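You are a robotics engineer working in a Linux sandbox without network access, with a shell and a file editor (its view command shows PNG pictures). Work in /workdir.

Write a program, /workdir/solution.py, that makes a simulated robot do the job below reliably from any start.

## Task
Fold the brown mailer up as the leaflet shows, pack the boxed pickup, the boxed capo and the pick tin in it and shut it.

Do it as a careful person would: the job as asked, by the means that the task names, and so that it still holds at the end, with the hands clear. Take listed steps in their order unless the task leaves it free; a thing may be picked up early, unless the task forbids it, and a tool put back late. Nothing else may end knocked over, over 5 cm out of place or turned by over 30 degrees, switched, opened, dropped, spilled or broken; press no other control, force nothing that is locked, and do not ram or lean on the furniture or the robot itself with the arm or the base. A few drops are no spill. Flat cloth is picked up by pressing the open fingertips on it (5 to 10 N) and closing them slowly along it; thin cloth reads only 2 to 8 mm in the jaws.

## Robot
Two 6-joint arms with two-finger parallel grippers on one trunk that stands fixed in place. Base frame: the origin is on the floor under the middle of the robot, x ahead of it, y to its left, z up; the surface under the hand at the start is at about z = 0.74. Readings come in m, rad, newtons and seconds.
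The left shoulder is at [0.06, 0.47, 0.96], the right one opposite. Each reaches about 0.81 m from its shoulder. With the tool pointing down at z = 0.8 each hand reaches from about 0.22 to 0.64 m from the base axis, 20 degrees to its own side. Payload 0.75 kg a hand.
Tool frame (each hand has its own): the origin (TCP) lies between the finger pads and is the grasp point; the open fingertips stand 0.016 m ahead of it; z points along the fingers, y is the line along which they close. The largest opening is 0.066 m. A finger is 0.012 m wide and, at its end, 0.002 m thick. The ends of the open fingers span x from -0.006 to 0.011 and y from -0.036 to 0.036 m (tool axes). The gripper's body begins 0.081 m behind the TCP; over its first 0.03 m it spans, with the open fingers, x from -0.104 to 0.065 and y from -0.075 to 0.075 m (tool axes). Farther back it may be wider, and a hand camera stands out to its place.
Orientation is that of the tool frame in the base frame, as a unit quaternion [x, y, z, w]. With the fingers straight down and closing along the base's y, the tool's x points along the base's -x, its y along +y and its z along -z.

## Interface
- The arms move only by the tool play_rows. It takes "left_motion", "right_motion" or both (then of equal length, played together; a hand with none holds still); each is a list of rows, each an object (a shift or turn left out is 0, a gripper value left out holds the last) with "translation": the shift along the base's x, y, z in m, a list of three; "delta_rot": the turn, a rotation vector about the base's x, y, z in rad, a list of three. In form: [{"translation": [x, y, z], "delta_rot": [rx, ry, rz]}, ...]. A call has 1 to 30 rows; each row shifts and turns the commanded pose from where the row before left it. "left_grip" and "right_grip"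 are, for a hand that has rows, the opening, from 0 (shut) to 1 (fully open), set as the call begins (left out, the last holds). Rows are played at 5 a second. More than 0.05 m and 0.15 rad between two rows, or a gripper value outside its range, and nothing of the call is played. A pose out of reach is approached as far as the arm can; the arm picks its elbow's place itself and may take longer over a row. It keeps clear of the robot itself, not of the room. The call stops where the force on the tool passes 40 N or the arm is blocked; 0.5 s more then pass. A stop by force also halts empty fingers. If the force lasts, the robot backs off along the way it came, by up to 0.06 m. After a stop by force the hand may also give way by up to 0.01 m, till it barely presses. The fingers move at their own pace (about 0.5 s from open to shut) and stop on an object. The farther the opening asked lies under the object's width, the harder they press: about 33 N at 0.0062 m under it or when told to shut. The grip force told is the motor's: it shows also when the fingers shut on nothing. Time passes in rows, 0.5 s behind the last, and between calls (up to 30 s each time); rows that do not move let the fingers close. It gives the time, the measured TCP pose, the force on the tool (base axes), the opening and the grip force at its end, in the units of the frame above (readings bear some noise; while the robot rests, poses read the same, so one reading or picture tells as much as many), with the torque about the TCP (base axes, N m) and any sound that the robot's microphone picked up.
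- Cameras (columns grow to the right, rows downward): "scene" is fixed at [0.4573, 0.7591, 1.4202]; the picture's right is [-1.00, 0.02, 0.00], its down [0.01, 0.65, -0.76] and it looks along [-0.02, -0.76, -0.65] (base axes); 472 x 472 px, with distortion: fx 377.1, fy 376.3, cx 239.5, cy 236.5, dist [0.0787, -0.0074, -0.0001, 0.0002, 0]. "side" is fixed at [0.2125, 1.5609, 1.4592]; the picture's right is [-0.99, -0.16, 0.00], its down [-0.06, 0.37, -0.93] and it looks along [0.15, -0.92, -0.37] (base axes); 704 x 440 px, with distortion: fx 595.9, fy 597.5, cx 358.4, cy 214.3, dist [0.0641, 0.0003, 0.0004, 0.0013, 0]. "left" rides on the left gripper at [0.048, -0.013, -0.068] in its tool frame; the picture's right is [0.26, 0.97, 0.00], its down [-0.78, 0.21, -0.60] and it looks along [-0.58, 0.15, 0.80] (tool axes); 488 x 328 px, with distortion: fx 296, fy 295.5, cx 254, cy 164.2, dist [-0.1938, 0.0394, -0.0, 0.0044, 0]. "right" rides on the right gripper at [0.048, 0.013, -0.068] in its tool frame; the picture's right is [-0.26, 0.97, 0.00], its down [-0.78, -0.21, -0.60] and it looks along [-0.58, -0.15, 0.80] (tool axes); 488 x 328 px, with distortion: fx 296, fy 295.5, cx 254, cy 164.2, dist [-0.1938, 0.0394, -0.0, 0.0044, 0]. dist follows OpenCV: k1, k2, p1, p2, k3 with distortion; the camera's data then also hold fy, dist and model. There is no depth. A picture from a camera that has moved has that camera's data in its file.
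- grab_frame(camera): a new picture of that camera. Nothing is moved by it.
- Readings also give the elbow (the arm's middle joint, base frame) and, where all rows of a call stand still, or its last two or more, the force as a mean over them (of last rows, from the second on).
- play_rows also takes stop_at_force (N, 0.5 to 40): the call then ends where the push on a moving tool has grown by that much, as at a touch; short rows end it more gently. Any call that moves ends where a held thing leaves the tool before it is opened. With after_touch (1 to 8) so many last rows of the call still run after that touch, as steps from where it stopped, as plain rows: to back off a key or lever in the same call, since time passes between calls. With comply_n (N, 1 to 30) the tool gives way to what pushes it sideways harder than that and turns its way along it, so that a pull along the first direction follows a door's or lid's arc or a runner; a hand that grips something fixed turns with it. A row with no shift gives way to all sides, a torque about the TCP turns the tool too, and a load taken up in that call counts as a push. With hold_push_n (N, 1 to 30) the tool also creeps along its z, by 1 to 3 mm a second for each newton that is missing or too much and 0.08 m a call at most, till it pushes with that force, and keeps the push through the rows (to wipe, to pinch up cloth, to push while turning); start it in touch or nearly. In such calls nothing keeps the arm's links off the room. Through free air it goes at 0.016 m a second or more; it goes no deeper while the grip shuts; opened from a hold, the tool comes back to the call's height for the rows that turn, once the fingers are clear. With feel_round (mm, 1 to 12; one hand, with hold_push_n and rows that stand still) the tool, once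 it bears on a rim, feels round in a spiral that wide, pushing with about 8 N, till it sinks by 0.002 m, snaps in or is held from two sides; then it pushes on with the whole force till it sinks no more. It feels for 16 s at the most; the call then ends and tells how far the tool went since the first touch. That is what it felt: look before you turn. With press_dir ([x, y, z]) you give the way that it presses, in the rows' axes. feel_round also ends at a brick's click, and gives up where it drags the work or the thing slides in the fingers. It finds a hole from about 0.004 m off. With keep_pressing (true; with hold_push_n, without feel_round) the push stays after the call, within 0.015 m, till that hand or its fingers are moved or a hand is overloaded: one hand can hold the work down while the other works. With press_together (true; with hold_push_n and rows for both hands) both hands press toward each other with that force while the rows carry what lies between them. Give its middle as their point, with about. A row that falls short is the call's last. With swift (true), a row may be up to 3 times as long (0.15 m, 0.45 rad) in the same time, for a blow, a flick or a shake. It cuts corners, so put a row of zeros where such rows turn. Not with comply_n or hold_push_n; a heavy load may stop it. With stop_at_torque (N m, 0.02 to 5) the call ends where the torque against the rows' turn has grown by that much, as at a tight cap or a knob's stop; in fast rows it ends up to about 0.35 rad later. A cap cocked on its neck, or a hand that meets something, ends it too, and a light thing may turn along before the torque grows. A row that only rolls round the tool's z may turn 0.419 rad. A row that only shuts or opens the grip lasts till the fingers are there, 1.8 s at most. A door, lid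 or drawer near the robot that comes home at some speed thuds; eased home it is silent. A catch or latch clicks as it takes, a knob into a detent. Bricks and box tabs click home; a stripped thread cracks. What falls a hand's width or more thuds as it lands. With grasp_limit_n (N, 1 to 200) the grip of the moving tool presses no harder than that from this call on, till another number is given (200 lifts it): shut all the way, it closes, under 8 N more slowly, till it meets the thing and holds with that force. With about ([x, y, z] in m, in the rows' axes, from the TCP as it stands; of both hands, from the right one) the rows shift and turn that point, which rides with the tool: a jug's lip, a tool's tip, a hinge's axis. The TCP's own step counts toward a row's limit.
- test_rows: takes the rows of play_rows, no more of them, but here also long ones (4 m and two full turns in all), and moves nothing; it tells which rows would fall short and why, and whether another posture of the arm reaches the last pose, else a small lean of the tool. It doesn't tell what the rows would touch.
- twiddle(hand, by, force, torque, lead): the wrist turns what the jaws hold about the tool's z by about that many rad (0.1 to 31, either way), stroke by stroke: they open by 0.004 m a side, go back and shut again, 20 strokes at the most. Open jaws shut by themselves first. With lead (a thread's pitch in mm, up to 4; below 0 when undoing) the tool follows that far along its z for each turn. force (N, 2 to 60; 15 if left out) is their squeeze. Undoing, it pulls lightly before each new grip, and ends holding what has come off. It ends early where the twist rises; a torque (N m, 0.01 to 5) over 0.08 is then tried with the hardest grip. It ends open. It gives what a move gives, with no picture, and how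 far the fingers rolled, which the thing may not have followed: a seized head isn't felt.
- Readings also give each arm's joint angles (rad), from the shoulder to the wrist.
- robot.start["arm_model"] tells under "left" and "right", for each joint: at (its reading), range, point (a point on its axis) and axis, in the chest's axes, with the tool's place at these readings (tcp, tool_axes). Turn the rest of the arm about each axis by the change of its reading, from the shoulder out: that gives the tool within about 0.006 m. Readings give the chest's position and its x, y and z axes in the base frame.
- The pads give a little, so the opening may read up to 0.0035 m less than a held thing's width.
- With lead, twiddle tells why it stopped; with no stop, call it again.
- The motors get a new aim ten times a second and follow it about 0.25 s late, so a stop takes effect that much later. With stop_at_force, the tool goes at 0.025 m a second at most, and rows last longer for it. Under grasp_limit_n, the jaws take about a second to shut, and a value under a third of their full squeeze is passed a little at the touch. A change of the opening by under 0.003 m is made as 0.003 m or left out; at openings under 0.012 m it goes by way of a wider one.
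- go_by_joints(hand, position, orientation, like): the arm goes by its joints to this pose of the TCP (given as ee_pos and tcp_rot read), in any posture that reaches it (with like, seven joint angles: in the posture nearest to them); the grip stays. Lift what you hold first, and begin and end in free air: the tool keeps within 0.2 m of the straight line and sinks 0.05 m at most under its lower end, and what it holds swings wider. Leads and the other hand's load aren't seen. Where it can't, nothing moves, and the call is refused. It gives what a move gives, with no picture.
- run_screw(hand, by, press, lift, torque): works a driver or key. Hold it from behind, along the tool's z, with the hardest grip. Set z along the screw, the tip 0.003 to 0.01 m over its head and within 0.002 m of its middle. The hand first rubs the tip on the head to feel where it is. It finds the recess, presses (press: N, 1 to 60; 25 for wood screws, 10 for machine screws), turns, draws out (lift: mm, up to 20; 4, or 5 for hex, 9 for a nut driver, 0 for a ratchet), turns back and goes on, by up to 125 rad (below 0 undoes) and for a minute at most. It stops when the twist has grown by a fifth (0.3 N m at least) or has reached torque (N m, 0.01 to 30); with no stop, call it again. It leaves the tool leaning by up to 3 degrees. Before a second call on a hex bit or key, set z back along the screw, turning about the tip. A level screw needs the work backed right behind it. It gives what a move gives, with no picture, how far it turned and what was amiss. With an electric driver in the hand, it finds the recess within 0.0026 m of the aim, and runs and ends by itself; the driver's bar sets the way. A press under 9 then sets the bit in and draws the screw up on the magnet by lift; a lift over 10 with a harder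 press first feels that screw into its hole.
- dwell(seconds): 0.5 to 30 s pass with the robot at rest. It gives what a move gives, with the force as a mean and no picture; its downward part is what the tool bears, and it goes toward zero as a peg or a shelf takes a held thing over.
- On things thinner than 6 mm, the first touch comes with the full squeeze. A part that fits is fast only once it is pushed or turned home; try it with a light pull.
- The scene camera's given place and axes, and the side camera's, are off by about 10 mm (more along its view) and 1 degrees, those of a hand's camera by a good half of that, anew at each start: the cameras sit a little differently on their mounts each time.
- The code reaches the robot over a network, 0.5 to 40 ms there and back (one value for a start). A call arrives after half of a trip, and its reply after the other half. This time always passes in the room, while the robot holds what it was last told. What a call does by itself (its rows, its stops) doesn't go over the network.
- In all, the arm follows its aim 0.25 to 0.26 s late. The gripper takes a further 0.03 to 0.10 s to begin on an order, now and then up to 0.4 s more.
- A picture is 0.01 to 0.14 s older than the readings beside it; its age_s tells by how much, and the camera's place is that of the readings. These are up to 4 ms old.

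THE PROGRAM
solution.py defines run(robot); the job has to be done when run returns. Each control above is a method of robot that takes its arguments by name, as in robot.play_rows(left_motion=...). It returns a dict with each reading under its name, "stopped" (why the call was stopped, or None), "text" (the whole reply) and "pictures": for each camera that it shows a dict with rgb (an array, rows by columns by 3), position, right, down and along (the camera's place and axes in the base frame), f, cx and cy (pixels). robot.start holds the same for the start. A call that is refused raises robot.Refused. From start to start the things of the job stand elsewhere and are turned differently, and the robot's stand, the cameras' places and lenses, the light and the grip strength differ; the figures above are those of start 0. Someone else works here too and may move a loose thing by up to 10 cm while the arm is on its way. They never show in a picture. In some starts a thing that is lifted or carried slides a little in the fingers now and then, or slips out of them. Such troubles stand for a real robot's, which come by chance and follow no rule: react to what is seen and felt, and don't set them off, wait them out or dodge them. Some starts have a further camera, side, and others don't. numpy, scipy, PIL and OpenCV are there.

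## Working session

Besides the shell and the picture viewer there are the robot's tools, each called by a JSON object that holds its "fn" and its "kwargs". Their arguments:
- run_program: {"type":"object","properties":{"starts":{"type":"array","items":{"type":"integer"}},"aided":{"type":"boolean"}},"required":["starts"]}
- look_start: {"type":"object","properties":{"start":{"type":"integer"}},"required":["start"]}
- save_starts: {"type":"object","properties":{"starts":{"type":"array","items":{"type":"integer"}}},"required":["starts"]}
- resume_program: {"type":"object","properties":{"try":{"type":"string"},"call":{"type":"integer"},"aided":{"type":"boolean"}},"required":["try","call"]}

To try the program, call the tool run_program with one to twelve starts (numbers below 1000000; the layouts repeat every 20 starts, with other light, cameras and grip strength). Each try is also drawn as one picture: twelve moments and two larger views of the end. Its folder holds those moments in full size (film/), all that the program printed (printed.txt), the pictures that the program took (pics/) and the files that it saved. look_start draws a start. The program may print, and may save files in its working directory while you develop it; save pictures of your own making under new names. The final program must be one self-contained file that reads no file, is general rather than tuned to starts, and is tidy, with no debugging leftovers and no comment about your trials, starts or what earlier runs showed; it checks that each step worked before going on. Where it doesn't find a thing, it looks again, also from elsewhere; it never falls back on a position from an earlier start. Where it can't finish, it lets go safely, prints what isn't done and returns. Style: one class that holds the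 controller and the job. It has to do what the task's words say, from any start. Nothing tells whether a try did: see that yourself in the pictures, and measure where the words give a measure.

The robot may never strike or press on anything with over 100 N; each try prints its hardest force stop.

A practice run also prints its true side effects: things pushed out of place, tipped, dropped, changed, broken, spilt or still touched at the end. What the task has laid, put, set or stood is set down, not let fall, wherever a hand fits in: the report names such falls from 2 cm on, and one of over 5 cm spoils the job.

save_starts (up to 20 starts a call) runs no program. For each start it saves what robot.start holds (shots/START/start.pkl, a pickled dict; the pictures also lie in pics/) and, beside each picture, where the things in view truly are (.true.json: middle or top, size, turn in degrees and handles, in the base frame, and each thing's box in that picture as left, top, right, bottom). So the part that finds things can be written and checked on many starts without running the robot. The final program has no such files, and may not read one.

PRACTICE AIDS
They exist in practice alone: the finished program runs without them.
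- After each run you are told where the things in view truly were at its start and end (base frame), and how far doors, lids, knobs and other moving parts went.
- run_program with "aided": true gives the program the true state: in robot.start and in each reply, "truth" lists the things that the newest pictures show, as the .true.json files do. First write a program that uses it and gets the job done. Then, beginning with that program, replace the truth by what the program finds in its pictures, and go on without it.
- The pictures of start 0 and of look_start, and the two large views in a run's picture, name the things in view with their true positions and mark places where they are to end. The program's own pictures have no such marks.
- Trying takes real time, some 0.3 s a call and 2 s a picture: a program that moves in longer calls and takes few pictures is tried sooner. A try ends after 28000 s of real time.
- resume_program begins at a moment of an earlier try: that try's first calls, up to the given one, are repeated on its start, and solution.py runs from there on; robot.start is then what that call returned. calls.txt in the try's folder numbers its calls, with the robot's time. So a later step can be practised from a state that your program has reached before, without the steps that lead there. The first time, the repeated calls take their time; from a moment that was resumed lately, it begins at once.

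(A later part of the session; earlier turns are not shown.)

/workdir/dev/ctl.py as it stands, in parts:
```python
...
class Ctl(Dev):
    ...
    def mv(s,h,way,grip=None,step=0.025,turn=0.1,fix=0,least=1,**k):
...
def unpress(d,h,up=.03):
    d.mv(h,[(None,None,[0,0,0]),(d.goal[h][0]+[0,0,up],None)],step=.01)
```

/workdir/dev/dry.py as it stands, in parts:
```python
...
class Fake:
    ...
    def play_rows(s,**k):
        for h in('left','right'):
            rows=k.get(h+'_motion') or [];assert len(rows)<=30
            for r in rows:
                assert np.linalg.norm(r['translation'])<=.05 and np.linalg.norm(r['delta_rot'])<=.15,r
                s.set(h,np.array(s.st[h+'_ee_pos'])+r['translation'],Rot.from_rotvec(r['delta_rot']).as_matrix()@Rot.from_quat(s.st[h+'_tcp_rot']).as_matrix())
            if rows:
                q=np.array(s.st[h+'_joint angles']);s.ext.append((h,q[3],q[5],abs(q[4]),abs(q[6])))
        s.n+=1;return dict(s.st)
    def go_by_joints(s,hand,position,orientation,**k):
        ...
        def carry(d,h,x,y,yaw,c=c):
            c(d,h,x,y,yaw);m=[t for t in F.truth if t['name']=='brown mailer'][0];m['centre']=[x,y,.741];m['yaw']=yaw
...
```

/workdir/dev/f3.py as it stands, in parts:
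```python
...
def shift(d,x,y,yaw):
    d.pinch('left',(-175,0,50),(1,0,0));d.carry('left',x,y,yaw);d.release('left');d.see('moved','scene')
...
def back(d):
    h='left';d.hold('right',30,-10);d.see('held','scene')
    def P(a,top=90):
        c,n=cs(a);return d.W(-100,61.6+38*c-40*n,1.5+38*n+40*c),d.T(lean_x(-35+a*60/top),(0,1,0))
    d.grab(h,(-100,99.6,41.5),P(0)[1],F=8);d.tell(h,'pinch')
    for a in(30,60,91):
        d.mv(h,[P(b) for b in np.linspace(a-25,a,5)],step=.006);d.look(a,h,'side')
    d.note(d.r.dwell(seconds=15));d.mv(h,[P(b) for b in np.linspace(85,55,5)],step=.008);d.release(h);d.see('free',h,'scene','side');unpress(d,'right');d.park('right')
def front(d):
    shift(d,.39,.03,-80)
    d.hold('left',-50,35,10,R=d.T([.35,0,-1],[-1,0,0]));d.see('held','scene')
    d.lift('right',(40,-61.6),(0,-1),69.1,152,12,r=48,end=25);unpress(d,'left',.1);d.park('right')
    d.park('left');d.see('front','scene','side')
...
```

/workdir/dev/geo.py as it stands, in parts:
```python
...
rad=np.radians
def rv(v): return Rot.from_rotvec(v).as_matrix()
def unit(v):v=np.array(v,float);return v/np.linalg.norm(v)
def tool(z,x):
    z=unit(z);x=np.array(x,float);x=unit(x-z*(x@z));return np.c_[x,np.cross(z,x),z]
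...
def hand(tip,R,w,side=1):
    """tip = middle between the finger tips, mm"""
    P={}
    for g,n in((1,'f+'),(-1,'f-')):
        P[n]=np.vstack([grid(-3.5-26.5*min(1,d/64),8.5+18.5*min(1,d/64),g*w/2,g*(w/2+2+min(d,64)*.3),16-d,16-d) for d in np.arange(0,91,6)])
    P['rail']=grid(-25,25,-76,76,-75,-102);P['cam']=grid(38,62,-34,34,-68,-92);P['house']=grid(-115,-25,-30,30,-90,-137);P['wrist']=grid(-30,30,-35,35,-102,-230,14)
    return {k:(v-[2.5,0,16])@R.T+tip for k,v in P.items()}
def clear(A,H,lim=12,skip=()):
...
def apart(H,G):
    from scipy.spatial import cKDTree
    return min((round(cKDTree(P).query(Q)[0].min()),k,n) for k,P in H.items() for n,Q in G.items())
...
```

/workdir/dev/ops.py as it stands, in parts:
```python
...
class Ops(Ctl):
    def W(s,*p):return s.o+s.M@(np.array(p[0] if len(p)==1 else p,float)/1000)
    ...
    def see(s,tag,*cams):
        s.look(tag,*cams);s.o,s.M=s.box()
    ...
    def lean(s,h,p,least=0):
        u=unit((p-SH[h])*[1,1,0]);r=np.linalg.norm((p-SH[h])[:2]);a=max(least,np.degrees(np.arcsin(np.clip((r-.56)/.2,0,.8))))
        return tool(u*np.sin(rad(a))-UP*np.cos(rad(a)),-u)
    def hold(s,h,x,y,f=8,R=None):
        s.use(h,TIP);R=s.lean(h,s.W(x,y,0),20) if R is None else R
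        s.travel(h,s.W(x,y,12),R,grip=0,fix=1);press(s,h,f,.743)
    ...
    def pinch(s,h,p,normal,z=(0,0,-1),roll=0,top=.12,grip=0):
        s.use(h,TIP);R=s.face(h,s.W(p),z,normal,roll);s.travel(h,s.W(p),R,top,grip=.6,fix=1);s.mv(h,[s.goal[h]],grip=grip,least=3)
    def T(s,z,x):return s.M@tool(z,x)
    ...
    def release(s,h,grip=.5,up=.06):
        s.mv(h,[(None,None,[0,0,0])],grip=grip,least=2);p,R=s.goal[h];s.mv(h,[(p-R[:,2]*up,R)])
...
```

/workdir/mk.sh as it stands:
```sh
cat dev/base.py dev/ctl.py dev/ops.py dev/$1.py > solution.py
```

View /workdir/start0/pics/000_scene.png

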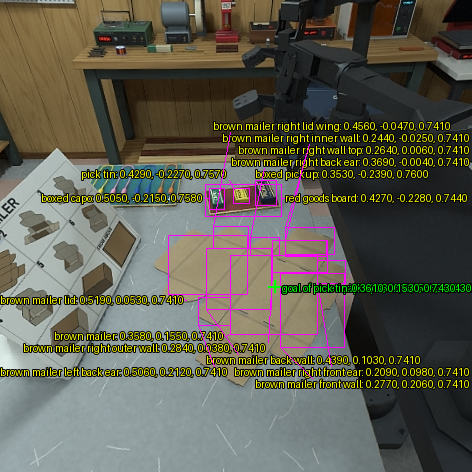

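```bash
cd /workdir && cat dev/f2.py dev/sheet.py dev/vis0.py dev/flatfit.py; ls runs; ls runs/028_start33; tail -30 runs/028_start33/printed.txt
```

```text
def drag(d):pass
def shift(d,x,y,yaw):
    d.pinch('left',(-175,0,50),(1,0,0));d.carry('left',x,y,yaw);d.release('left');d.see('moved','scene')
def hooks(d):
    d.hold('right',60,0);d.see('held','scene')
    d.lift('left',(-172.4,0),(-1,0),65.4,176,w=6.7,first=55);unpress(d,'right')
    d.travel('right',d.W(240,0,100),d.goal['right'][1])
    d.hold('left',-30,0);d.see('held','scene')
    d.lift('right',(172.4,0),(1,0),65.4,176,w=6.7,first=55);unpress(d,'left');d.park('right')
def front(d):
    shift(d,.355,.07,-65)
    d.hold('right',35,112,10,R=d.M@tool([-.95,.15,-1],[1,0,0]));d.see('held','scene')
    d.lift('left',(30,-61.6),(0,-1),69.1,152,10,r=48);unpress(d,'right');d.park('right')
    d.park('left');d.see('front','scene','side')
def backears(d):
    shift(d,.31,.09,-100)
    d.hold('right',60,80);d.see('held','scene')
    d.lift('left',(-100,92),(-1,0),58.5,152,10,r=40);unpress(d,'right');d.park('right')
    d.hold('left',-40,80);d.see('held','scene')
    d.lift('right',(100,92),(1,0),58.5,152,10,r=40);unpress(d,'left');d.park('right');d.see('ears','scene','side')
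STAGES=[drag,hooks,front,backears];RESUME=('028_start33','hooks')
import sys,pickle,cv2,numpy as np,glob
run=sorted(glob.glob(f'/workdir/runs/{sys.argv[1]}*'))[0]
L=pickle.load(open(run+'/log.pkl','rb'))
P=[(l.get('tag',''),)+l['pic'] for l in L if 'pic' in l]
sel=eval('P['+sys.argv[2]+']') if len(sys.argv)>2 and ':' in sys.argv[2] else [P[int(i)] for i in sys.argv[2].split(',')] if len(sys.argv)>2 and sys.argv[2][0].isdigit() else [p for p in P if len(sys.argv)<3 or p[1] in sys.argv[2]]
sys.path.insert(0,'/workdir/dev');from vis0 import proj
out=[];W,H=480,360
for tag,c,p in sel:
    im=p['rgb'][...,::-1]
    if c in('left','right'):im=cv2.resize(cv2.rotate(im,cv2.ROTATE_180),(W,322));im=np.vstack([im,np.zeros((H-322,W,3),np.uint8)])
    else:
        m=[t for l in L for t in l.get('truth',[]) if t['name']=='brown mailer'];ce=np.array(m[-1]['centre'] if m else [.36,.12,.74])+[0.03,0,.05]
        u=proj(p,ce);k=W/(0.62*p['f']/np.linalg.norm(ce-p['position']))
        im=cv2.warpAffine(im,np.array([[k,0,W/2-k*u[0]],[0,k,H/2-k*u[1]]]),(W,H),flags=cv2.INTER_CUBIC)
    im=(255*(im/255.)**.75).astype(np.uint8);cv2.putText(im,f'{tag} {c}',(4,H-8),0,.6,(0,255,255),2);out.append(im)
n=min(4,len(out))
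while len(out)%n:out.append(out[0]*0)
cv2.imwrite('/workdir/tmp/a.png',np.vstack([np.hstack(out[i:i+n]) for i in range(0,len(out),n)]))
print(len(P))
import numpy as np,cv2,pickle,json,glob
from scipy.spatial.transform import Rotation as Rot
np.set_printoptions(precision=4,suppress=True,linewidth=200)
def rv(v): return Rot.from_rotvec(v).as_matrix()
def campose(p): 
    R=np.c_[p['right'],p['down'],p['along']];U,S,V=np.linalg.svd(R);return np.array(p['position']),U@V
def proj(p,P,pose=None):
    c,R=pose or campose(p)
    Q=(P-c)@R; z=np.maximum(Q[...,2],1e-3);x=Q[...,0]/z;y=Q[...,1]/z
    k1,k2,p1,p2,k3=p['dist'];r=x*x+y*y;g=1+k1*r+k2*r*r+k3*r**3
    u=p['f']*(x*g+2*p1*x*y+p2*(r+2*x*x))+p['cx'];v=p['fy']*(y*g+p1*(r+2*y*y)+2*p2*x*y)+p['cy']
    bad=(Q[...,2]<1e-2)|(r>2.5)
    return np.stack([np.where(bad,-999,u),np.where(bad,-999,v)],-1)
def rect(p,o,M,res=0.001,pose=None,ext=(-.27,.27,-.15,.33)):
    X,Y=np.meshgrid(np.arange(ext[0],ext[1],res),np.arange(ext[3],ext[2],-res))
    P=np.stack([X,Y,X*0+0.003],-1)@M.T+o
    uv=proj(p,P,pose).astype(np.float32)
    return cv2.remap(p['rgb'],uv[...,0],uv[...,1],cv2.INTER_CUBIC)
def shot(s):
    d=pickle.load(open(f'shots/{s}/start.pkl','rb'));T={}
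    for f in glob.glob(f'shots/{s}/pics/*.true.json'):
        for t in json.load(open(f))['things']: T[t['name']]=t
    m=T['brown mailer']
    return d,T,np.r_[m['centre'][:2],.74],rv([0,0,np.radians(m['yaw'])])
import sys;sys.path.insert(0,'/workdir/dev')
from vis0 import *
from scipy.ndimage import map_coordinates
HALF=np.array([(0,312),(76,312),(85,308),(88,300),(88,250),(92.8,250),(92.8,244),(152,223),(152,186),(135,162),(115,141),(95,131),(100,128),(135,126),(160,112),(160,68),(155,63),(172,61.6),(176,58),(244,56),(244,-56),(176,-58),(172,-61.6),(155,-63),(160,-68),(160,-112),(135,-126),(100,-128),(100,-131),(10,-131)])/1000
try: HALF=np.load('/workdir/tmp/half.npy')
except: pass
CRE=[((-.1,.0616),(.1,.0616)),((-.1,-.0616),(.1,-.0616)),((-.09,.1305),(.09,.1305)),((-.085,.2502),(.085,.2502))]
for g in(1,-1):CRE+=[((g*.1032,-.012),(g*.1032,.012)),((g*.1,.068),(g*.1,.125)),((g*.1,-.068),(g*.1,-.125)),((g*.0928,.14),(g*.0928,.24))]
def samples():
    P=[];N=[];K=[]
    for g in(1,-1):
        H=HALF*[g,1]
        for a,b in zip(H[:-1],H[1:]):
            L=np.linalg.norm(b-a)
            if L<0.012:continue
            t=(b-a)/L;n=np.array([-t[1],t[0]])*g
            for u in np.arange(0.003,L-0.002,0.004):P.append(a+t*u);N.append(n);K.append(0)
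    for a,b in CRE:
        a=np.array(a);b=np.array(b);L=np.linalg.norm(b-a);t=(b-a)/L
        for u in np.arange(0.003,L-0.002,0.004):P.append(a+t*u);N.append([-t[1],t[0]]);K.append(1)
    P=np.array(P);return np.c_[P,np.full(len(P),.003)],np.c_[N,np.zeros(len(P))],np.array(K)
def fit(p,o,M,verbose=False):
    rgb=cv2.GaussianBlur(p['rgb'].astype(np.float32),(0,0),0.7);S=rgb.sum(2)+10
    warm=(rgb[...,0]-rgb[...,2])/S;lum=np.log(S)
    dark=cv2.dilate(cv2.morphologyEx((S<200).astype(np.uint8),cv2.MORPH_OPEN,np.ones((5,5))),np.ones((7,7))).astype(np.float32)
    dark[:2]=dark[-2:]=1;dark[:,:2]=dark[:,-2:]=1
    c0,R0=campose(p);c0=M.T@(c0-o);R0=M.T@R0
    P,N,K=samples()
    def pose(x):return c0+x[:3],rv(x[3:])@R0
    # coarse: shift search
    G=np.stack(np.meshgrid(np.arange(-.27,.27,.006),np.arange(-.15,.33,.006)),-1).reshape(-1,2)
    poly=(np.vstack([HALF,HALF[::-1]*[-1,1]])).astype(np.float32)
    ins=np.array([cv2.pointPolygonTest(poly,(float(a),float(b)),False) for a,b in G]);G=np.c_[G,G[:,0]*0]
    lab=np.clip((warm-0.07)/0.04,-1,1)*(1-dark)
    def sc(x):
        uv=proj(p,G,pose(x));return (map_coordinates(lab,[uv[:,1],uv[:,0]],order=1,cval=0)*ins).sum()
    x=np.zeros(6);best=sc(x)
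    for st in(.03,.015,.008,.004):
        for it in range(6):
            imp=False
            for j in(3,4,5):
                for s_ in(st,-st):
                    y=x.copy();y[j]+=s_;v=sc(y)
                    if v>best:best=v;x=y;imp=True
            if not imp:break
    for rng in(.012,.008,.005,.004,.003,.003):
        ps=pose(x);Pz=P.copy();Pz[(K==0)&(((ps[0]-P)*N).sum(1)>0),2]=0.0007
        t=np.arange(-rng-.004,rng+.0041,.0004)
        uv=proj(p,Pz[:,None]+t[None,:,None]*N[:,None],ps);g=lambda im,cv=0:map_coordinates(im,[uv[...,1],uv[...,0]],order=1,cval=cv)
        ok=g(dark,1).max(1)<.1;W=g(warm);Lm=g(lum)
        e=(W[:,7:-13]-W[:,13:-7]);c=(Lm[:,:-20]+Lm[:,20:])/2-(Lm[:,7:-13]+Lm[:,10:-10]+Lm[:,13:-7])/3
        r=np.where(K[:,None]==0,e/0.04,c/0.02);i=r.argmax(1);ok&=(r.max(1)>1)&(i>0)&(i<r.shape[1]-1)
        Q=Pz+t[10+i][:,None]*N;u=proj(p,Q,ps)[ok];n=proj(p,Q+N*.001,ps)[ok]-u;T=proj(p,Q+np.cross(N,[0,0,1])*.001,ps)[ok]-u
        n=np.c_[T[:,1],-T[:,0]];n/=np.linalg.norm(n,axis=1)[:,None]
        f=lambda x:((proj(p,Pz[ok],pose(x))-u)*n).sum(1)
        for it in range(4):
            r=f(x);J=np.stack([(f(x+np.eye(6)[j]*1e-5)-r)/1e-5 for j in range(6)],1);w=1/(1+(r/(rng*300))**2)
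            pr=np.diag(1/np.array([.01]*3+[.06]*3)**2);H=J.T@(J*w[:,None])+pr
            x=x-np.linalg.solve(H,J.T@(w*r)+pr@x)
    c,R=pose(x)
    return (M@c+o,M@R),ok.sum(),np.median(np.abs(r)) if len(r) else 9,np.sqrt(np.diag(np.linalg.inv(H))),dark
if __name__=='__main__':
    acc=0;wt=0;out=[]
    for run in ['004_start13','004_start33']:
        L=pickle.load(open(f'runs/{run}/log.pkl','rb'));m=L[0]['truth'][0]
        o=np.r_[m['centre'][:2],.74];M=rv([0,0,np.radians(m['yaw'])]);last=None
        for l in L:
            if 'left_ee_pos' in l:last=l
            if 'pic' not in l:continue
            h,p=l['pic'];ps,n,res,sd,dark=fit(p,o,M)
            out.append((run,h,last,p,ps,n,res,sd))
            if n>100 and res<.7 and sd[:3].max()<.0015:
                im=rect(p,o,M,.00025,ps).astype(float);q=dict(p);q['rgb']=1-dark;w=rect(q,o,M,.00025,ps).clip(0,1)
                X,Y=np.meshgrid(np.arange(-.27,.27,.00025),np.arange(.33,-.15,-.00025));c=M.T@(ps[0]-o)
                w=(w>.99)*(c[2]**2/((X-c[0])**2+(Y-c[1])**2+c[2]**2))**6
                acc=acc+im*w[...,None];wt=wt+w
    pickle.dump(out,open('tmp/fits.pkl','wb'))
    acc=acc+np.roll(acc[:,::-1],1,1);wt=wt+np.roll(wt[:,::-1],1,1)
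    im=(acc/(wt[...,None]+1e-12))[...,::-1].astype(np.uint8);cv2.imwrite('tmp/mosaic.png',im)
    print([(o_[5],round(o_[6],2)) for o_ in out[::4]])
002_start0
003_start13
004_start13
004_start33
005_start33
006_start33
007_start33
008_start33
009_start33
009_start4
010_start33
011_start33
012_start33
013_start33
014_start33
015_start33
016_start33
017_start0
017_start14
017_start6
018_start0
018_start14
018_start6
019_start6
020_start33
021_start33
022_start33
023_start33
024_start33
025_start33
026_start33
027_start33
028_start33
029_start33
calls.txt
ck_hooks.pkl
film
film.png
log.pkl
pics
printed.txt
solution.py
55 [3.0128 0.     0.    ] w 60 1.7  [0.373, 0.059, 0.741] -87.0 0 liw=16 lwt=30 low=2
90 w 37 0.9  [0.373, 0.059, 0.741] -87.0 0 liw=16 lwt=51 low=12
top w 37 0.5  [0.373, 0.059, 0.741] -87.0 0 liw=12 lwt=156
free w 37 0.1  [0.373, 0.059, 0.741] -87.0 0 liw=4 lwt=81
held [0.373, 0.059, 0.741] -87.0 0 lwt=80 liw=4
2.9,1.1/63 2.8,1.2/63 1.8,1.6/62 0.9,3.4/59
55 [-3.509 -0.     0.   ] w 55 2.1  [0.373, 0.062, 0.741] -87.0 0 riw=17 rwt=34 lwt=80
90 w 36 1.2  [0.373, 0.062, 0.741] -87.0 0 riw=17 rwt=58 row=5 lwt=80
top w 36 0.5  [0.373, 0.062, 0.741] -87.0 0 riw=14 rwt=157 lwt=80
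free w 36 0.0  [0.373, 0.062, 0.741] -87.0 0 riw=5 rwt=81 lwt=80 liw=4
CHECK hooks 96
moved [0.351, 0.072, 0.742] -66.0 0 liw=4 lwt=81 riw=5
Traceback (most recent call last):
  File "solution.py", line 260, in run
    f(d);A=d.arm;d.arm=None;d.check(f.__name__);d.arm=A
    ~^^^
  File "solution.py", line 273, in front
    d.hold('right',80,45,10,R=d.M@tool([-.7,-.3,-1],[-1,0,0]));d.see('held','scene')
    ~~~~~~^^^^^^^^^^^^^^^^^^^^^^^^^^^^^^^^^^^^^^^^^^^^^^^^^^^^
  File "solution.py", line 195, in hold
    s.travel(h,s.W(x,y,12),R,grip=0,fix=1);press(s,h,f,.743)
    ~~~~~~~~^^^^^^^^^^^^^^^^^^^^^^^^^^^^^^
  File "solution.py", line 183, in travel
    if qa is None or qb is None:raise Exception(f'NOTRAVEL {h} {a} {b} {qa} {qb}')
                                ^^^^^^^^^^^^^^^^^^^^^^^^^^^^^^^^^^^^^^^^^^^^^^^^^^
Exception: NOTRAVEL right [ 0.33 -0.33  0.93] [0.4246 0.0172 0.86  ] [ 0.4738 -0.0951  2.0727  0.0004  1.1649  0.4728] None
```

View /workdir/runs/028_start33/film.png

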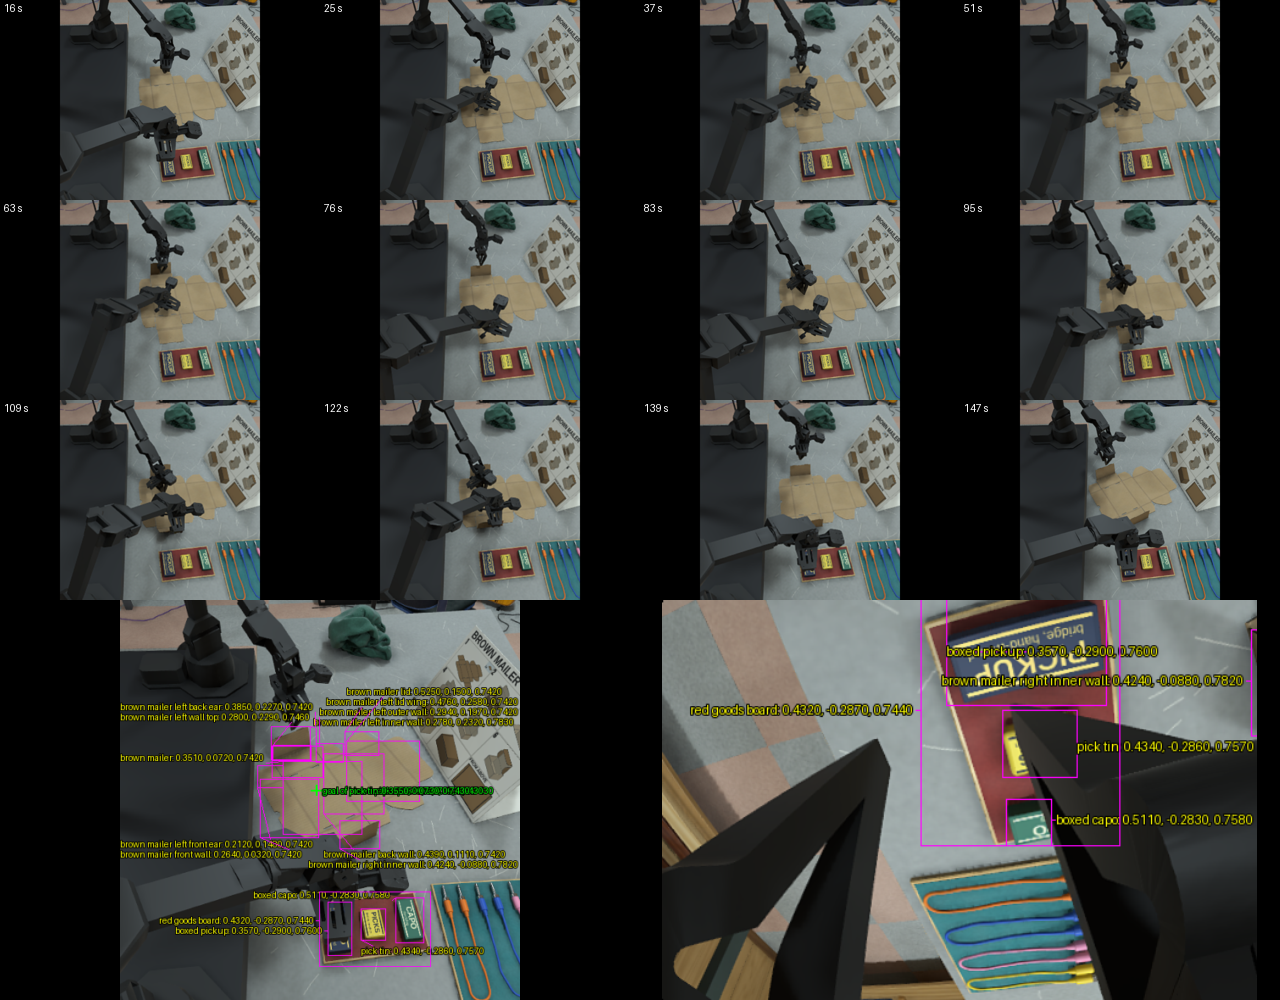

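```bash
cd /workdir && sed -i "s/        s.n+=1;return dict(s.st)/            s.st[h+'_gripper_width']=.05\n        s.n+=1;return dict(s.st)/" dev/dry.py && cat > tmp/c1.py <<'E'
import sys;sys.path.insert(0,'/workdir/dev')
from geo import *
def cs(a):return np.cos(rad(a)),np.sin(rad(a))
def lean_x(a):return (0,np.sin(rad(a)),-np.cos(rad(a)))
def neutral(h,o,yaw,p,a=20,roll=0,az=0):
    M=rv([0,0,rad(yaw)]);sh=M.T@(np.array([60,470 if h=='left' else -470,0.])-[*o,0]);u=unit((np.array(p)-sh)*[1,1,0]);u=rv([0,0,rad(az)])@u
    R=tool(u*np.sin(rad(a))-np.array([0,0,1])*np.cos(rad(a)),-u);return R@rv([0,0,rad(roll)])
for x,y in((70,-10),(80,0),(80,20)):
  for a in(20,30):
    G=hand(np.array([x,y,3]),neutral('right',(330,60),-90,(x,y,0),a),0);o=[]
    for b in(0,45,90):
        c,n=cs(b);A={'bw':b,'lbe':90,'lwt':81,'rwt':81};H=hand(np.array([-100,61.6+38*c-40*n,1.5+38*n+40*c]),tool(lean_x(-35+b*60/90),(0,1,0)),3)
        o.append((apart(H,G),clear(A,G,skip=[('f+','base'),('f-','base')])))
    print(x,y,a,o)
print()
A={'bw':52,'lbe':90,'lwt':81,'rwt':81}
for x,y in((-50,35),(-50,10),(-60,0),(-130,0),(-120,-20),(-130,20)):
  for a in (15,30):
   for roll in (0,90,-90):
    G=hand(np.array([x,y,3]),neutral('left',(390,30),-80,(x,y,0),a,roll),0);o=[]
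    for b,t in((0,7),(90,4),(152,25)):
        c,n=cs(b);r=69 if b==0 else 48
        H=hand(np.array([40,-61.6-r*c+(33 if b==0 else 18),1.5+r*n]),tool(lean_x(t),(0,-1,0)),66 if b==0 else 36)
        o.append(apart(H,G)[0])
    print(x,y,a,roll,o,clear(A,G,skip=[('f+','base'),('f-','base')]))
E
python3 tmp/c1.py
```

```text
70 -10 20 [((89, 'rail', 'house'), {}), ((33, 'rail', 'house'), {}), ((15, 'rail', 'house'), {'house:l': 7, 'rail:rlw': 7})]
70 -10 30 [((113, 'rail', 'house'), {'cam:riw': 3}), ((58, 'rail', 'house'), {'cam:riw': 3}), ((37, 'rail', 'house'), {'cam:riw': 3})]
80 0 20 [((87, 'rail', 'house'), {'cam:riw': 8}), ((37, 'rail', 'house'), {'cam:riw': 8}), ((28, 'rail', 'house'), {'house:l': 0, 'house:tf': 5, 'rail:rlw': 0, 'cam:riw': 8})]
80 0 30 [((112, 'rail', 'house'), {'f-:row': 10, 'rail:riw': 6, 'cam:riw': 0}), ((62, 'rail', 'house'), {'f-:row': 10, 'rail:riw': 6, 'cam:riw': 0}), ((47, 'rail', 'house'), {'house:l': 9, 'rail:rlw': 7, 'f-:row': 10, 'rail:riw': 6, 'cam:riw': 0})]
80 20 20 [((73, 'rail', 'house'), {'cam:riw': 9}), ((27, 'rail', 'house'), {'cam:riw': 9}), ((42, 'rail', 'house'), {'house:l': 0, 'house:tf': 3, 'rail:rlw': 0, 'house:rlw': 11, 'cam:riw': 9})]
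80 20 30 [((100, 'rail', 'house'), {'f-:row': 10, 'rail:riw': 6, 'cam:riw': 0}), ((51, 'rail', 'house'), {'f-:row': 10, 'rail:riw': 6, 'cam:riw': 0}), ((53, 'rail', 'house'), {'house:l': 0, 'house:tf': 1, 'rail:rlw': 0, 'house:rlw': 11, 'f-:row': 10, 'rail:riw': 6, 'cam:riw': 0})]

-50 35 15 0 [20, 2, 1] {'f+:lbe': 3, 'rail:lbe': 10}
-50 35 15 90 [1, 2, 1] {'f-:lbe': 4, 'cam:lbe': 3}
-50 35 15 -90 [24, 15, 4] {'f+:lbe': 0, 'house:llw': 10}
-50 35 30 0 [29, 8, 3] {'f+:lbe': 0, 'rail:lbe': 8}
-50 35 30 90 [1, 4, 1] {'f+:lbe': 5, 'f-:lbe': 0, 'cam:lbe': 2}
-50 35 30 -90 [37, 28, 5] {'f+:lbe': 0, 'f-:lbe': 0, 'rail:liw': 11}
-50 10 15 0 [6, 1, 2] {}
-50 10 15 90 [1, 1, 2] {'cam:lbe': 5}
-50 10 15 -90 [12, 9, 1] {'f+:lbe': 9}
-50 10 30 0 [8, 6, 2] {}
-50 10 30 90 [3, 9, 1] {'f-:lbe': 12, 'cam:lbe': 6}
-50 10 30 -90 [26, 14, 2] {'f+:lbe': 6, 'f-:lbe': 9, 'rail:liw': 10}
-60 0 15 0 [3, 2, 2] {}
-60 0 15 90 [2, 2, 2] {'cam:lbe': 9}
-60 0 15 -90 [18, 11, 4] {'f+:lbe': 12}
-60 0 30 0 [7, 2, 4] {}
-60 0 30 90 [3, 5, 3] {'rail:liw': 2}
-60 0 30 -90 [24, 9, 4] {'f+:lbe': 11, 'f-:lbe': 11, 'rail:liw': 0, 'house:liw': 7}
-130 0 15 0 [53, 42, 38] {'f+:low': 0, 'f-:low': 0, 'f+:liw': 4, 'cam:liw': 0}
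-130 0 15 90 [26, 41, 36] {'f+:low': 0, 'f-:low': 0, 'f-:liw': 5, 'rail:liw': 5, 'cam:liw': 6}
-130 0 15 -90 [64, 54, 48] {'f+:low': 0, 'f-:low': 0, 'f+:liw': 0, 'rail:liw': 4}
-130 0 30 0 [69, 45, 48] {'f+:low': 0, 'f-:low': 0, 'f+:liw': 0, 'f-:liw': 0, 'rail:liw': 0, 'cam:liw': 0}
-130 0 30 90 [50, 67, 62] {'f+:low': 0, 'f-:low': 0, 'f+:liw': 5, 'f-:liw': 0, 'rail:liw': 0, 'cam:liw': 3}
-130 0 30 -90 [75, 70, 65] {'f+:low': 0, 'f-:low': 0, 'f+:liw': 0, 'f-:liw': 1, 'rail:liw': 0}
-120 -20 15 0 [41, 17, 14] {'f+:low': 0, 'f-:low': 0, 'cam:liw': 0}
-120 -20 15 90 [22, 34, 28] {'f+:low': 0, 'f-:low': 0, 'rail:liw': 6, 'cam:liw': 3}
-120 -20 15 -90 [46, 37, 31] {'f+:low': 0, 'f-:low': 0, 'f+:liw': 10, 'rail:liw': 6}
-120 -20 30 0 [63, 27, 30] {'f+:low': 0, 'f-:low': 0, 'f+:liw': 0, 'f-:liw': 5, 'rail:liw': 0, 'cam:liw': 2}
-120 -20 30 90 [45, 57, 52] {'f+:low': 0, 'f-:low': 0, 'f-:liw': 0, 'rail:liw': 0, 'cam:liw': 1}
-120 -20 30 -90 [64, 59, 55] {'f+:low': 0, 'f-:low': 0, 'f+:liw': 0, 'f-:liw': 10, 'rail:liw': 0}
-130 20 15 0 [63, 54, 47] {'f+:low': 0, 'f-:low': 0, 'f+:liw': 4, 'cam:liw': 0}
-130 20 15 90 [25, 28, 23] {'f+:low': 0, 'f-:low': 0, 'f-:liw': 5, 'rail:liw': 1, 'cam:liw': 6}
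-130 20 15 -90 [78, 60, 53] {'f+:low': 0, 'f-:low': 0, 'f+:liw': 0, 'rail:liw': 2}
-130 20 30 0 [71, 61, 62] {'f+:low': 0, 'f-:low': 0, 'f+:liw': 0, 'f-:liw': 0, 'rail:liw': 0, 'cam:liw': 0}
-130 20 30 90 [46, 57, 51] {'f+:low': 0, 'f-:low': 0, 'f+:liw': 5, 'f-:liw': 0, 'rail:liw': 0, 'cam:liw': 3, 'house:liw': 9}
-130 20 30 -90 [83, 77, 70] {'f+:low': 0, 'f-:low': 0, 'f+:liw': 0, 'f-:liw': 1, 'rail:liw': 0, 'cam:liw': 10}
```

```bash
cd /workdir && python3 - <<'E'
s=open('dev/f3.py').read()
s=s.replace("d.hold('right',30,-10)","d.hold('right',65,-25,R=d.lean('right',d.W(65,-25,0),25))")
s=s.replace("""    shift(d,.39,.03,-80)
    d.hold('left',-50,35,10,R=d.T([.35,0,-1],[-1,0,0]));d.see('held','scene')
""","""    d.pinch('left',(-175,0,50),(1,0,0));d.carry('left',.39,.03,-80);d.mv('left',[(None,None,[0,0,-8])]);d.see('moved','scene')
""").replace("unpress(d,'left',.1);","d.release('left');")
open('dev/f3.py','w').write(s)
E
sh mk.sh f3; python3 dev/dry.py 33
```

```text
33 ok 106 [('right', array([0.92, 0.26]), array([1.13, 0.47, 0.74])), ('left', array([0.72, 0.5 ]), array([1.9 , 0.93, 2.62]))]
```

{"fn": "resume_program", "kwargs": {"try": "028_start33", "call": 96, "aided": true}}

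```text
start 33: the program crashed; ended at 274 s after 103 calls; force stops 1, the hardest at 40 N; side effects: none; picture: runs/030_start33/film.png
truly, at the start (base frame, m): brown mailer middle [0.318, 0.037, 0.741], turned -68.0 degrees; boxed pickup middle [0.357, -0.29, 0.76], turned -87.0 degrees; brown mailer inside top [0.321, 0.038, 0.743], turned -68.0 degrees; boxed capo middle [0.511, -0.283, 0.758], turned -87.0 degrees; pick tin middle [0.434, -0.286, 0.757], turned -87.0 degrees; brown mailer back wall middle [0.407, 0.073, 0.741], turned to -0.0 degrees (shut 90.0, open 0.0); brown mailer front wall middle [0.229, 0.001, 0.741], turned to 0.0 degrees (shut 90.0, open 0.0); brown mailer right outer wall middle [0.369, -0.091, 0.741], turned to 0.0 degrees (shut 90.0, open 0.0); brown mailer right back ear middle [0.453, -0.046, 0.741], turned to 0.0 degrees (shut 90.0, open 0.0); brown mailer left back ear middle [0.358, 0.19, 0.741], turned to 0.0 degrees (shut 90.0, open 0.0); brown mailer left outer wall middle [0.266, 0.165, 0.741], turned to 0.0 degrees (shut 90.0, open 0.0); brown mailer lid middle [0.495, 0.108, 0.741], turned to -0.0 degrees (shut 90.0, open 0.0); brown mailer right wall top middle [0.383, -0.126, 0.741], turned to 0.0 degrees (shut 90.0, open 0.0); brown mailer right front ear middle [0.277, -0.117, 0.741], turned to -0.0 degrees (shut 90.0, open 0.0); red goods board middle [0.432, -0.287, 0.744], turned -87.0 degrees; brown mailer left front ear middle [0.182, 0.12, 0.741], turned to -0.0 degrees (shut 90.0, open 0.0)
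truly, at the end (base frame, m): brown mailer middle [0.344, 0.053, 0.742], turned -92.0 degrees; boxed pickup middle [0.357, -0.29, 0.76], turned -87.0 degrees; brown mailer inside top [0.348, 0.053, 0.743], turned -92.0 degrees; boxed capo middle [0.511, -0.283, 0.758], turned -87.0 degrees; pick tin middle [0.434, -0.286, 0.757], turned -87.0 degrees; brown mailer left back ear middle [0.443, 0.169, 0.761], turned to 44.1 degrees (shut 90.0, open 0.0); brown mailer right outer wall middle [0.339, -0.085, 0.742], turned to 0.0 degrees (shut 90.0, open 0.0); brown mailer right front ear middle [0.245, -0.071, 0.742], turned to 0.0 degrees (shut 90.0, open 0.0); brown mailer front wall middle [0.248, 0.056, 0.742], turned to 0.2 degrees (shut 90.0, open 0.0); brown mailer right wall top middle [0.338, -0.12, 0.745], turned to 80.3 degrees (shut 90.0, open 0.0); brown mailer right inner wall middle [0.338, -0.123, 0.782], turned to 5.3 degrees (shut 90.0, open 0.0); brown mailer left inner wall middle [0.35, 0.229, 0.782], turned to 4.4 degrees (shut 90.0, open 0.0); brown mailer left outer wall middle [0.349, 0.191, 0.742], turned to 0.0 degrees (shut 90.0, open 0.0); brown mailer left wall top middle [0.35, 0.226, 0.745], turned to 80.3 degrees (shut 90.0, open 0.0); brown mailer right back ear middle [0.434, -0.078, 0.742], turned to 0.1 degrees (shut 90.0, open 0.0); brown mailer left lid wing middle [0.539, 0.164, 0.742], turned to 0.1 degrees (shut 90.0, open 0.0)
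truly, parts that move: brown mailer back wall turns from 90 (shut) to 0 (open) degrees: -0 at the start, -0.2 to -0 on the way, -0 at the end; brown mailer front wall turns from 90 (shut) to 0 (open) degrees: 0 at the start, 0 to 0.3 on the way, 0.2 at the end; brown mailer right outer wall turns from 90 (shut) to 0 (open) degrees: 0 at the start, 0 to 0.3 on the way, 0 at the end; brown mailer right back ear turns from 90 (shut) to 0 (open) degrees: 0 at the start, 0 to 0.1 on the way, 0.1 at the end; brown mailer left back ear turns from 90 (shut) to 0 (open) degrees: 0 at the start, 0 to 77.6 on the way, 44.1 at the end; brown mailer left outer wall turns from 90 (shut) to 0 (open) degrees: 0 at the start, 0 to 0.7 on the way, 0 at the end; brown mailer lid turns from 90 (shut) to 0 (open) degrees: -0 at the start, -0 to 0.1 on the way, 0 at the end; brown mailer right wall top turns from 90 (shut) to 0 (open) degrees: 0 at the start, 0 to 80.5 on the way, 80.3 at the end
moved [0.333, 0.063, 0.742] -89.0 0 liw=4 lwt=81 low=1 riw=5
held [0.332, 0.061, 0.742] -89.0 0 liw=4 lwt=80
4.0,0.7/63 -2.4,1.6/56 -2.9,2.6/53 -3.0,3.4/53
45 [ 6.4083 -0.      0.    ] w 19 0.0  [0.332, 0.06, 0.742] -89.0 0 liw=4 lwt=80 rwt=80 riw=5
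7.1,0.5/64 5.8,0.5/64 -3.7,2.3/56 -3.7,4.2/50
45 [ 7.7979 -0.      0.    ] w 21 0.1  [0.332, 0.059, 0.742] -90.0 0 liw=4 lwt=80 rwt=80 riw=5
0.9,0.4/44 0.8,0.4/44 -4.3,0.9/40 -4.4,2.7/40
45 [12.6613 -0.      0.    ] w 40 1.7  [0.332, 0.059, 0.742] -90.0 0 lbe=46 liw=4 lwt=80 rwt=80 riw=5
90 w 36 0.4  [0.336, 0.057, 0.742] -91.0 0 lbe=60 liw=4 lwt=80 rwt=80 riw=5
top w 36 1.0  [0.344, 0.052, 0.742] -92.0 0 lbe=77 liw=4 lwt=80 rwt=80
free w 36 0.0  [0.344, 0.052, 0.742] -92.0 0 lbe=44 liw=4 lwt=80 rwt=80
CHECK ear 193
STOP right stopped in row 3 (right hand): the force on the tool passed its limit at 40 N (the reading
held [0.344, 0.053, 0.742] -92.0 0 lbe=44 rwt=80 riw=5 liw=4 lwt=80
Traceback (most recent call last):
  File "solution.py", line 263, in run
    f(d);A=d.arm;d.arm=None;d.check(f.__name__);d.arm=A
    ~^^^
  File "solution.py", line 277, in back
    d.grab(h,(-100,99.6,41.5),P(0)[1],F=8);d.tell(h,'pinch')
    ~~~~~~^^^^^^^^^^^^^^^^^^^^^^^^^^^^^^^^
  File "solution.py", line 235, in grab
    s.use(h,TIP);p=s.W(p);s.travel(h,p-R[:,2]*back/1000,R,top,grip=wide,fix=1);s.mv(h,[(p,R)],step=.01);s.mv(h,[s.goal[h]],grip=grip,least=4 if F>9 else 9,grasp_limit_n=F)
                          ~~~~~~~~^^^^^^^^^^^^^^^^^^^^^^^^^^^^^^^^^^^^^^^^^^^^
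  File "solution.py", line 183, in travel
    if qa is None or qb is None:raise Exception(f'NOTRAVEL {h} {a} {b} {qa} {qb}')
                                ^^^^^^^^^^^^^^^^^^^^^^^^^^^^^^^^^^^^^^^^^^^^^^^^^^
Exception: NOTRAVEL left [0.4243 0.1579 0.86  ] [0.4642 0.1489 0.86  ] [0.6113 0.436  1.6146 0.2605 0.9517 0.4909] None
```

```bash
cd /workdir && cat dev/trace.py; python3 dev/sheet.py 030 0:12; python3 dev/trace.py 030 right 0:200 | head -70
```

```text
import sys,glob,pickle
sys.argv+=[None]*3
exec(open('/workdir/dev/base.py').read())
np.set_printoptions(precision=1,suppress=True,linewidth=200)
DQ={'left':[.5,.3,-.4,-2.1,.5,.7],'right':[.3,0,-.1,-1.4,1.4,.6]}
run=sorted(glob.glob(f'/workdir/runs/{sys.argv[1]}*'))[0];L=pickle.load(open(run+'/log.pkl','rb'));h=sys.argv[2]
A=Arm(pickle.load(open('/workdir/shots/13/start.pkl','rb'))['arm_model'][h]) if 'arm_model' not in L[0] else Arm(L[0]['arm_model'][h])
a,b=map(int,sys.argv[3].split(':'));M=None
for i,l in enumerate(L):
    for t in l.get('truth',[]) or []:
        if t['name']=='brown mailer':o=np.r_[t['centre'][:2],.74];M=rv([0,0,np.radians(t['yaw'])])
    if not a<=i<b:continue
    if 'pic' in l:print(i,'pic',l.get('tag'),' '.join(f"{''.join(w[0] for w in t['name'].split()[2:])}={t['now']:.0f}" for t in l.get('truth',[]) if abs(t.get('now',0))>.6));continue
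    if h+'_ee_pos' not in l:continue
    p=np.array(l[h+'_ee_pos']);R=Rot.from_quat(l[h+'_tcp_rot']).as_matrix();q=A.ik(p,R,np.array(l[h+'_joint angles'])[IDX]);P,Q=A.fk(q+np.radians(DQ[h]))
    w=l[h+'_gripper_width'];gf=l[h+'_gripper_force'];tip=P+Q@[.0025,-(w/2+.001*(w>.02))*np.sign(Q[2,1]),.016]
    F=np.array(l[h+'_contact_force']);tw=np.array(l[h+'_wrist_torque'])+np.cross(R[:,2]*.2,F)
    qc=A.ik(*l['cmd'][h],q)
    print(i,M.T@(tip-o)*1000,'F',M.T@F,'e',((qc-q)*1000).round().astype(int),'w',round(w*1000,1),gf)
9
1 [408.2 -65.9 187.7] F [-4.4  7.3 -0.6] e [ -2 -19  -9  -5  12  -2] w 36.2 0.1
2 [408.3 -66.  187.7] F [-3.7  7.8 -0.9] e [ -2 -18  -9  -5  12  -2] w 36.2 0.2
3 [410.6 -66.2 187.7] F [-2.4  5.9 -1.1] e [ -1 -18 -10  -5  12  -1] w 36.2 0.1
4 [412.6 -12.  187.7] F [-3.7  6.6 -2.4] e [ -1 -17 -11  -5  12  -1] w 36.2 0.1
5 [412.7 -12.1 187.8] F [-3.6  5.1 -2.3] e [  0 -17 -11  -5  12  -1] w 36.2 0.1
6 [412.7 -12.2 187.8] F [-3.4  5.3 -1.8] e [ -1 -16 -11  -5  12  -1] w 36.2 0.0
7 pic moved liw=4 lwt=81 riw=5
8 [ 31.6 103.8 120.2] F [14.  -9.9 -0.8] e [  0  -3 -18   1  -9   0] w 36.2 0.0
9 [19.  88.7 11.3] F [-1.   1.7  4.7] e [ 0 -5 -4 -1 -6  1] w 0.0 24.4
10 [19.5 88.8  9.6] F [ 14.8 -10.9   3. ] e [ -5  -6 -19  -7   2   3] w 0.0 23.5
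11 [17.9 92.2  6.8] F [ 3.7 -3.7  7.3] e [-5  1 -9  4 -1 -4] w 0.0 24.4
12 [17.5 91.8  6.3] F [-4.9  2.6 11.6] e [-4 14 12 -1 18  2] w 0.0 24.1
13 pic held liw=4 lwt=80
14 [18.  91.4  6.3] F [-3.5  1.8 11.8] e [-4 13 15 -2 11  4] w 0.0 24.2
15 [18.  91.4  6.3] F [-3.6  2.3 11.8] e [-4 13 15 -2 11  4] w 0.0 24.5
16 [18.  91.4  6.3] F [-4.1  1.6 12. ] e [-4 13 15 -2 11  4] w 0.0 23.9
17 [18.1 91.4  6.2] F [-3.5  2.4 12. ] e [-4 13 14 -2 12  4] w 0.0 25.0
18 [17.2 92.5  6.1] F [-3.2  2.5 11.7] e [-3 12 17 -4  9  6] w 0.0 25.0
19 [17.3 92.5  6.1] F [-3.6  1.6 12.1] e [-3 12 16 -4  9  6] w 0.0 24.1
20 [17.3 92.5  6.1] F [-3.8  2.2 11.8] e [-3 12 16 -4  9  6] w 0.0 24.6
21 [18.1 91.6  6.3] F [-3.2  2.  13.6] e [-3 13 15 -2  6  3] w 0.0 24.4
22 [18.2 91.6  6.3] F [-2.8  1.3 14.3] e [-3 14 15 -2  6  3] w 0.0 24.0
23 [18.2 91.6  6.4] F [-3.1  2.3 14.2] e [-3 14 15 -2  6  3] w 0.0 24.7
24 [18.5 91.8  6.3] F [-2.5  1.4 14.7] e [-2 14 14 -2  7  4] w 0.0 24.5
25 [18.5 91.8  6.3] F [-2.2  1.4 13.1] e [-2 14 14 -2  7  4] w 0.0 24.2
26 [18.5 91.8  6.3] F [-3.8  1.7 14.3] e [-2 14 14 -2  7  4] w 0.0 24.4
27 [18.5 91.8  6.3] F [-2.9  1.6 13.8] e [-2 14 14 -2  7  4] w 0.0 24.4
28 [18.6 91.8  6.3] F [-2.4  1.3 14.7] e [-2 15 13 -2  7  4] w 0.0 24.4
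29 [18.6 91.8  6.4] F [-2.4  1.  14. ] e [-2 15 13 -2  7  4] w 0.0 23.9
30 [18.6 91.8  6.4] F [-2.9  1.8 13.5] e [-2 15 13 -2  7  4] w 0.0 24.5
31 [18.6 91.8  6.4] F [-1.7  1.9 13.2] e [-2 15 13 -2  7  4] w 0.0 24.6
32 [18.6 91.7  6.4] F [-2.   1.  14.5] e [-2 15 12 -2  7  4] w 0.0 24.5
33 [18.6 91.7  6.4] F [-1.8  0.5 13.9] e [-2 15 12 -2  7  4] w 0.0 24.2
34 pic  liw=4 lwt=80 rwt=80 riw=5
35 [18.6 91.7  6.4] F [-2.6  1.7 13.4] e [-2 15 12 -2  7  3] w 0.0 24.4
36 [18.6 91.7  6.4] F [-0.9  0.1 13.7] e [-2 15 12 -2  7  3] w 0.0 24.5
37 [18.6 91.7  6.4] F [-2.1  0.3 14.4] e [-2 15 12 -2  7  3] w 0.0 24.0
38 [18.6 91.7  6.4] F [-2.3  1.1 14.3] e [-2 15 12 -2  7  3] w 0.0 24.5
39 [17.6 91.8  6.3] F [-3.5  2.2 13. ] e [-2 15 13 -2  7  4] w 0.0 24.7
40 [17.9 91.9  6.2] F [-4.   1.7 12.8] e [-2 15 11 -3  8  4] w 0.0 24.2
41 [17.9 91.9  6.2] F [-1.5  1.7 13.7] e [-2 15 11 -3  8  4] w 0.0 24.7
42 [17.9 91.9  6.2] F [-1.6  1.3 13.6] e [-2 15 11 -3  8  4] w 0.0 24.4
43 [17.9 91.8  6.2] F [ 0.5 -1.  16.2] e [-2 15 11 -2  8  4] w 0.0 24.4
44 [18.3 91.9  6.2] F [-1.9  1.7 14.8] e [-1 15 12 -4  6  6] w 0.0 24.6
45 [18.4 91.9  6.2] F [-2.5  0.  14.2] e [-1 16 11 -4  6  6] w 0.0 24.8
46 [18.4 91.9  6.2] F [-1.5  0.2 14.6] e [-1 16 11 -4  6  6] w 0.0 24.5
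47 [18.4 91.9  6.2] F [-1.3  0.9 15.8] e [-1 16 11 -4  6  6] w 0.0 24.3
48 [18.4 91.9  6.2] F [-1.5  0.  14. ] e [-1 16 11 -4  6  6] w 0.0 24.0
49 [18.4 91.9  6.2] F [-2.1  2.3 14. ] e [-1 16 11 -4  6  6] w 0.0 24.0
50 [18.4 91.9  6.2] F [-1.3  1.2 14.9] e [-1 16 11 -4  6  6] w 0.0 24.0
51 [18.4 91.9  6.2] F [-1.2  0.8 14.4] e [-1 16 11 -4  6  6] w 0.0 23.7
52 [18.5 91.9  6.2] F [-0.7  0.4 15.9] e [-1 16 11 -4  6  6] w 0.0 24.8
53 [18.5 91.9  6.2] F [-1.3  0.4 14.8] e [-1 16 11 -4  6  6] w 0.0 23.9
54 [18.5 91.9  6.2] F [-1.   0.3 15. ] e [-1 16 11 -4  6  6] w 0.0 24.6
55 [16.9 92.2  6.2] F [-1.4  0.4 14.8] e [-1 16 11 -4  6  6] w 0.0 24.5
56 [16.8 92.   6.1] F [-2.  0. 15.] e [-1 16 10 -4  7  6] w 0.0 24.4
57 [16.8 92.   6.1] F [-1.7  0.2 14.3] e [-1 16 10 -4  7  6] w 0.0 24.8
58 pic  liw=4 lwt=80 rwt=80 riw=5
59 [16.8 92.   6.1] F [-0.8 -0.3 15.1] e [-1 16 10 -4  7  6] w 0.0 24.8
60 [16.8 92.   6.1] F [-1.2  0.1 14.6] e [-1 16 10 -4  7  6] w 0.0 24.4
61 [16.8 92.   6.1] F [-1.2  0.5 15.8] e [-1 16 10 -4  7  6] w 0.0 24.4
62 [16.8 92.2  6.1] F [-2.5  0.5 13.6] e [-1 15 11 -4  6  6] w 0.0 24.3
63 [16.8 92.3  6. ] F [-2.8  1.4 13.6] e [-1 15 11 -4  6  6] w 0.0 24.2
64 [16.8 92.3  6. ] F [-0.7  0.1 15. ] e [-1 15 11 -4  6  6] w 0.0 24.6
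65 [16.8 92.3  6. ] F [-0.8  0.8 15.3] e [-1 15 11 -4  6  6] w 0.0 24.5
66 [16.8 92.3  6. ] F [-0.6 -0.1 14.4] e [-1 15 11 -4  6  6] w 0.0 23.9
67 [17.2 92.3  6.2] F [-0.  -0.2 15.7] e [-1 15 13 -3  2  6] w 0.0 24.1
68 [17.2 92.3  6.2] F [ 0.1  0.8 15.6] e [-1 15 13 -3  2  6] w 0.0 24.5
69 [17.3 92.3  6.2] F [-0.6  0.1 14.2] e [ 0 15 13 -3  3  6] w 0.0 24.1
70 [17.3 92.3  6.2] F [ 0.2  0.3 15.3] e [ 0 15 13 -3  3  6] w 0.0 24.9
```

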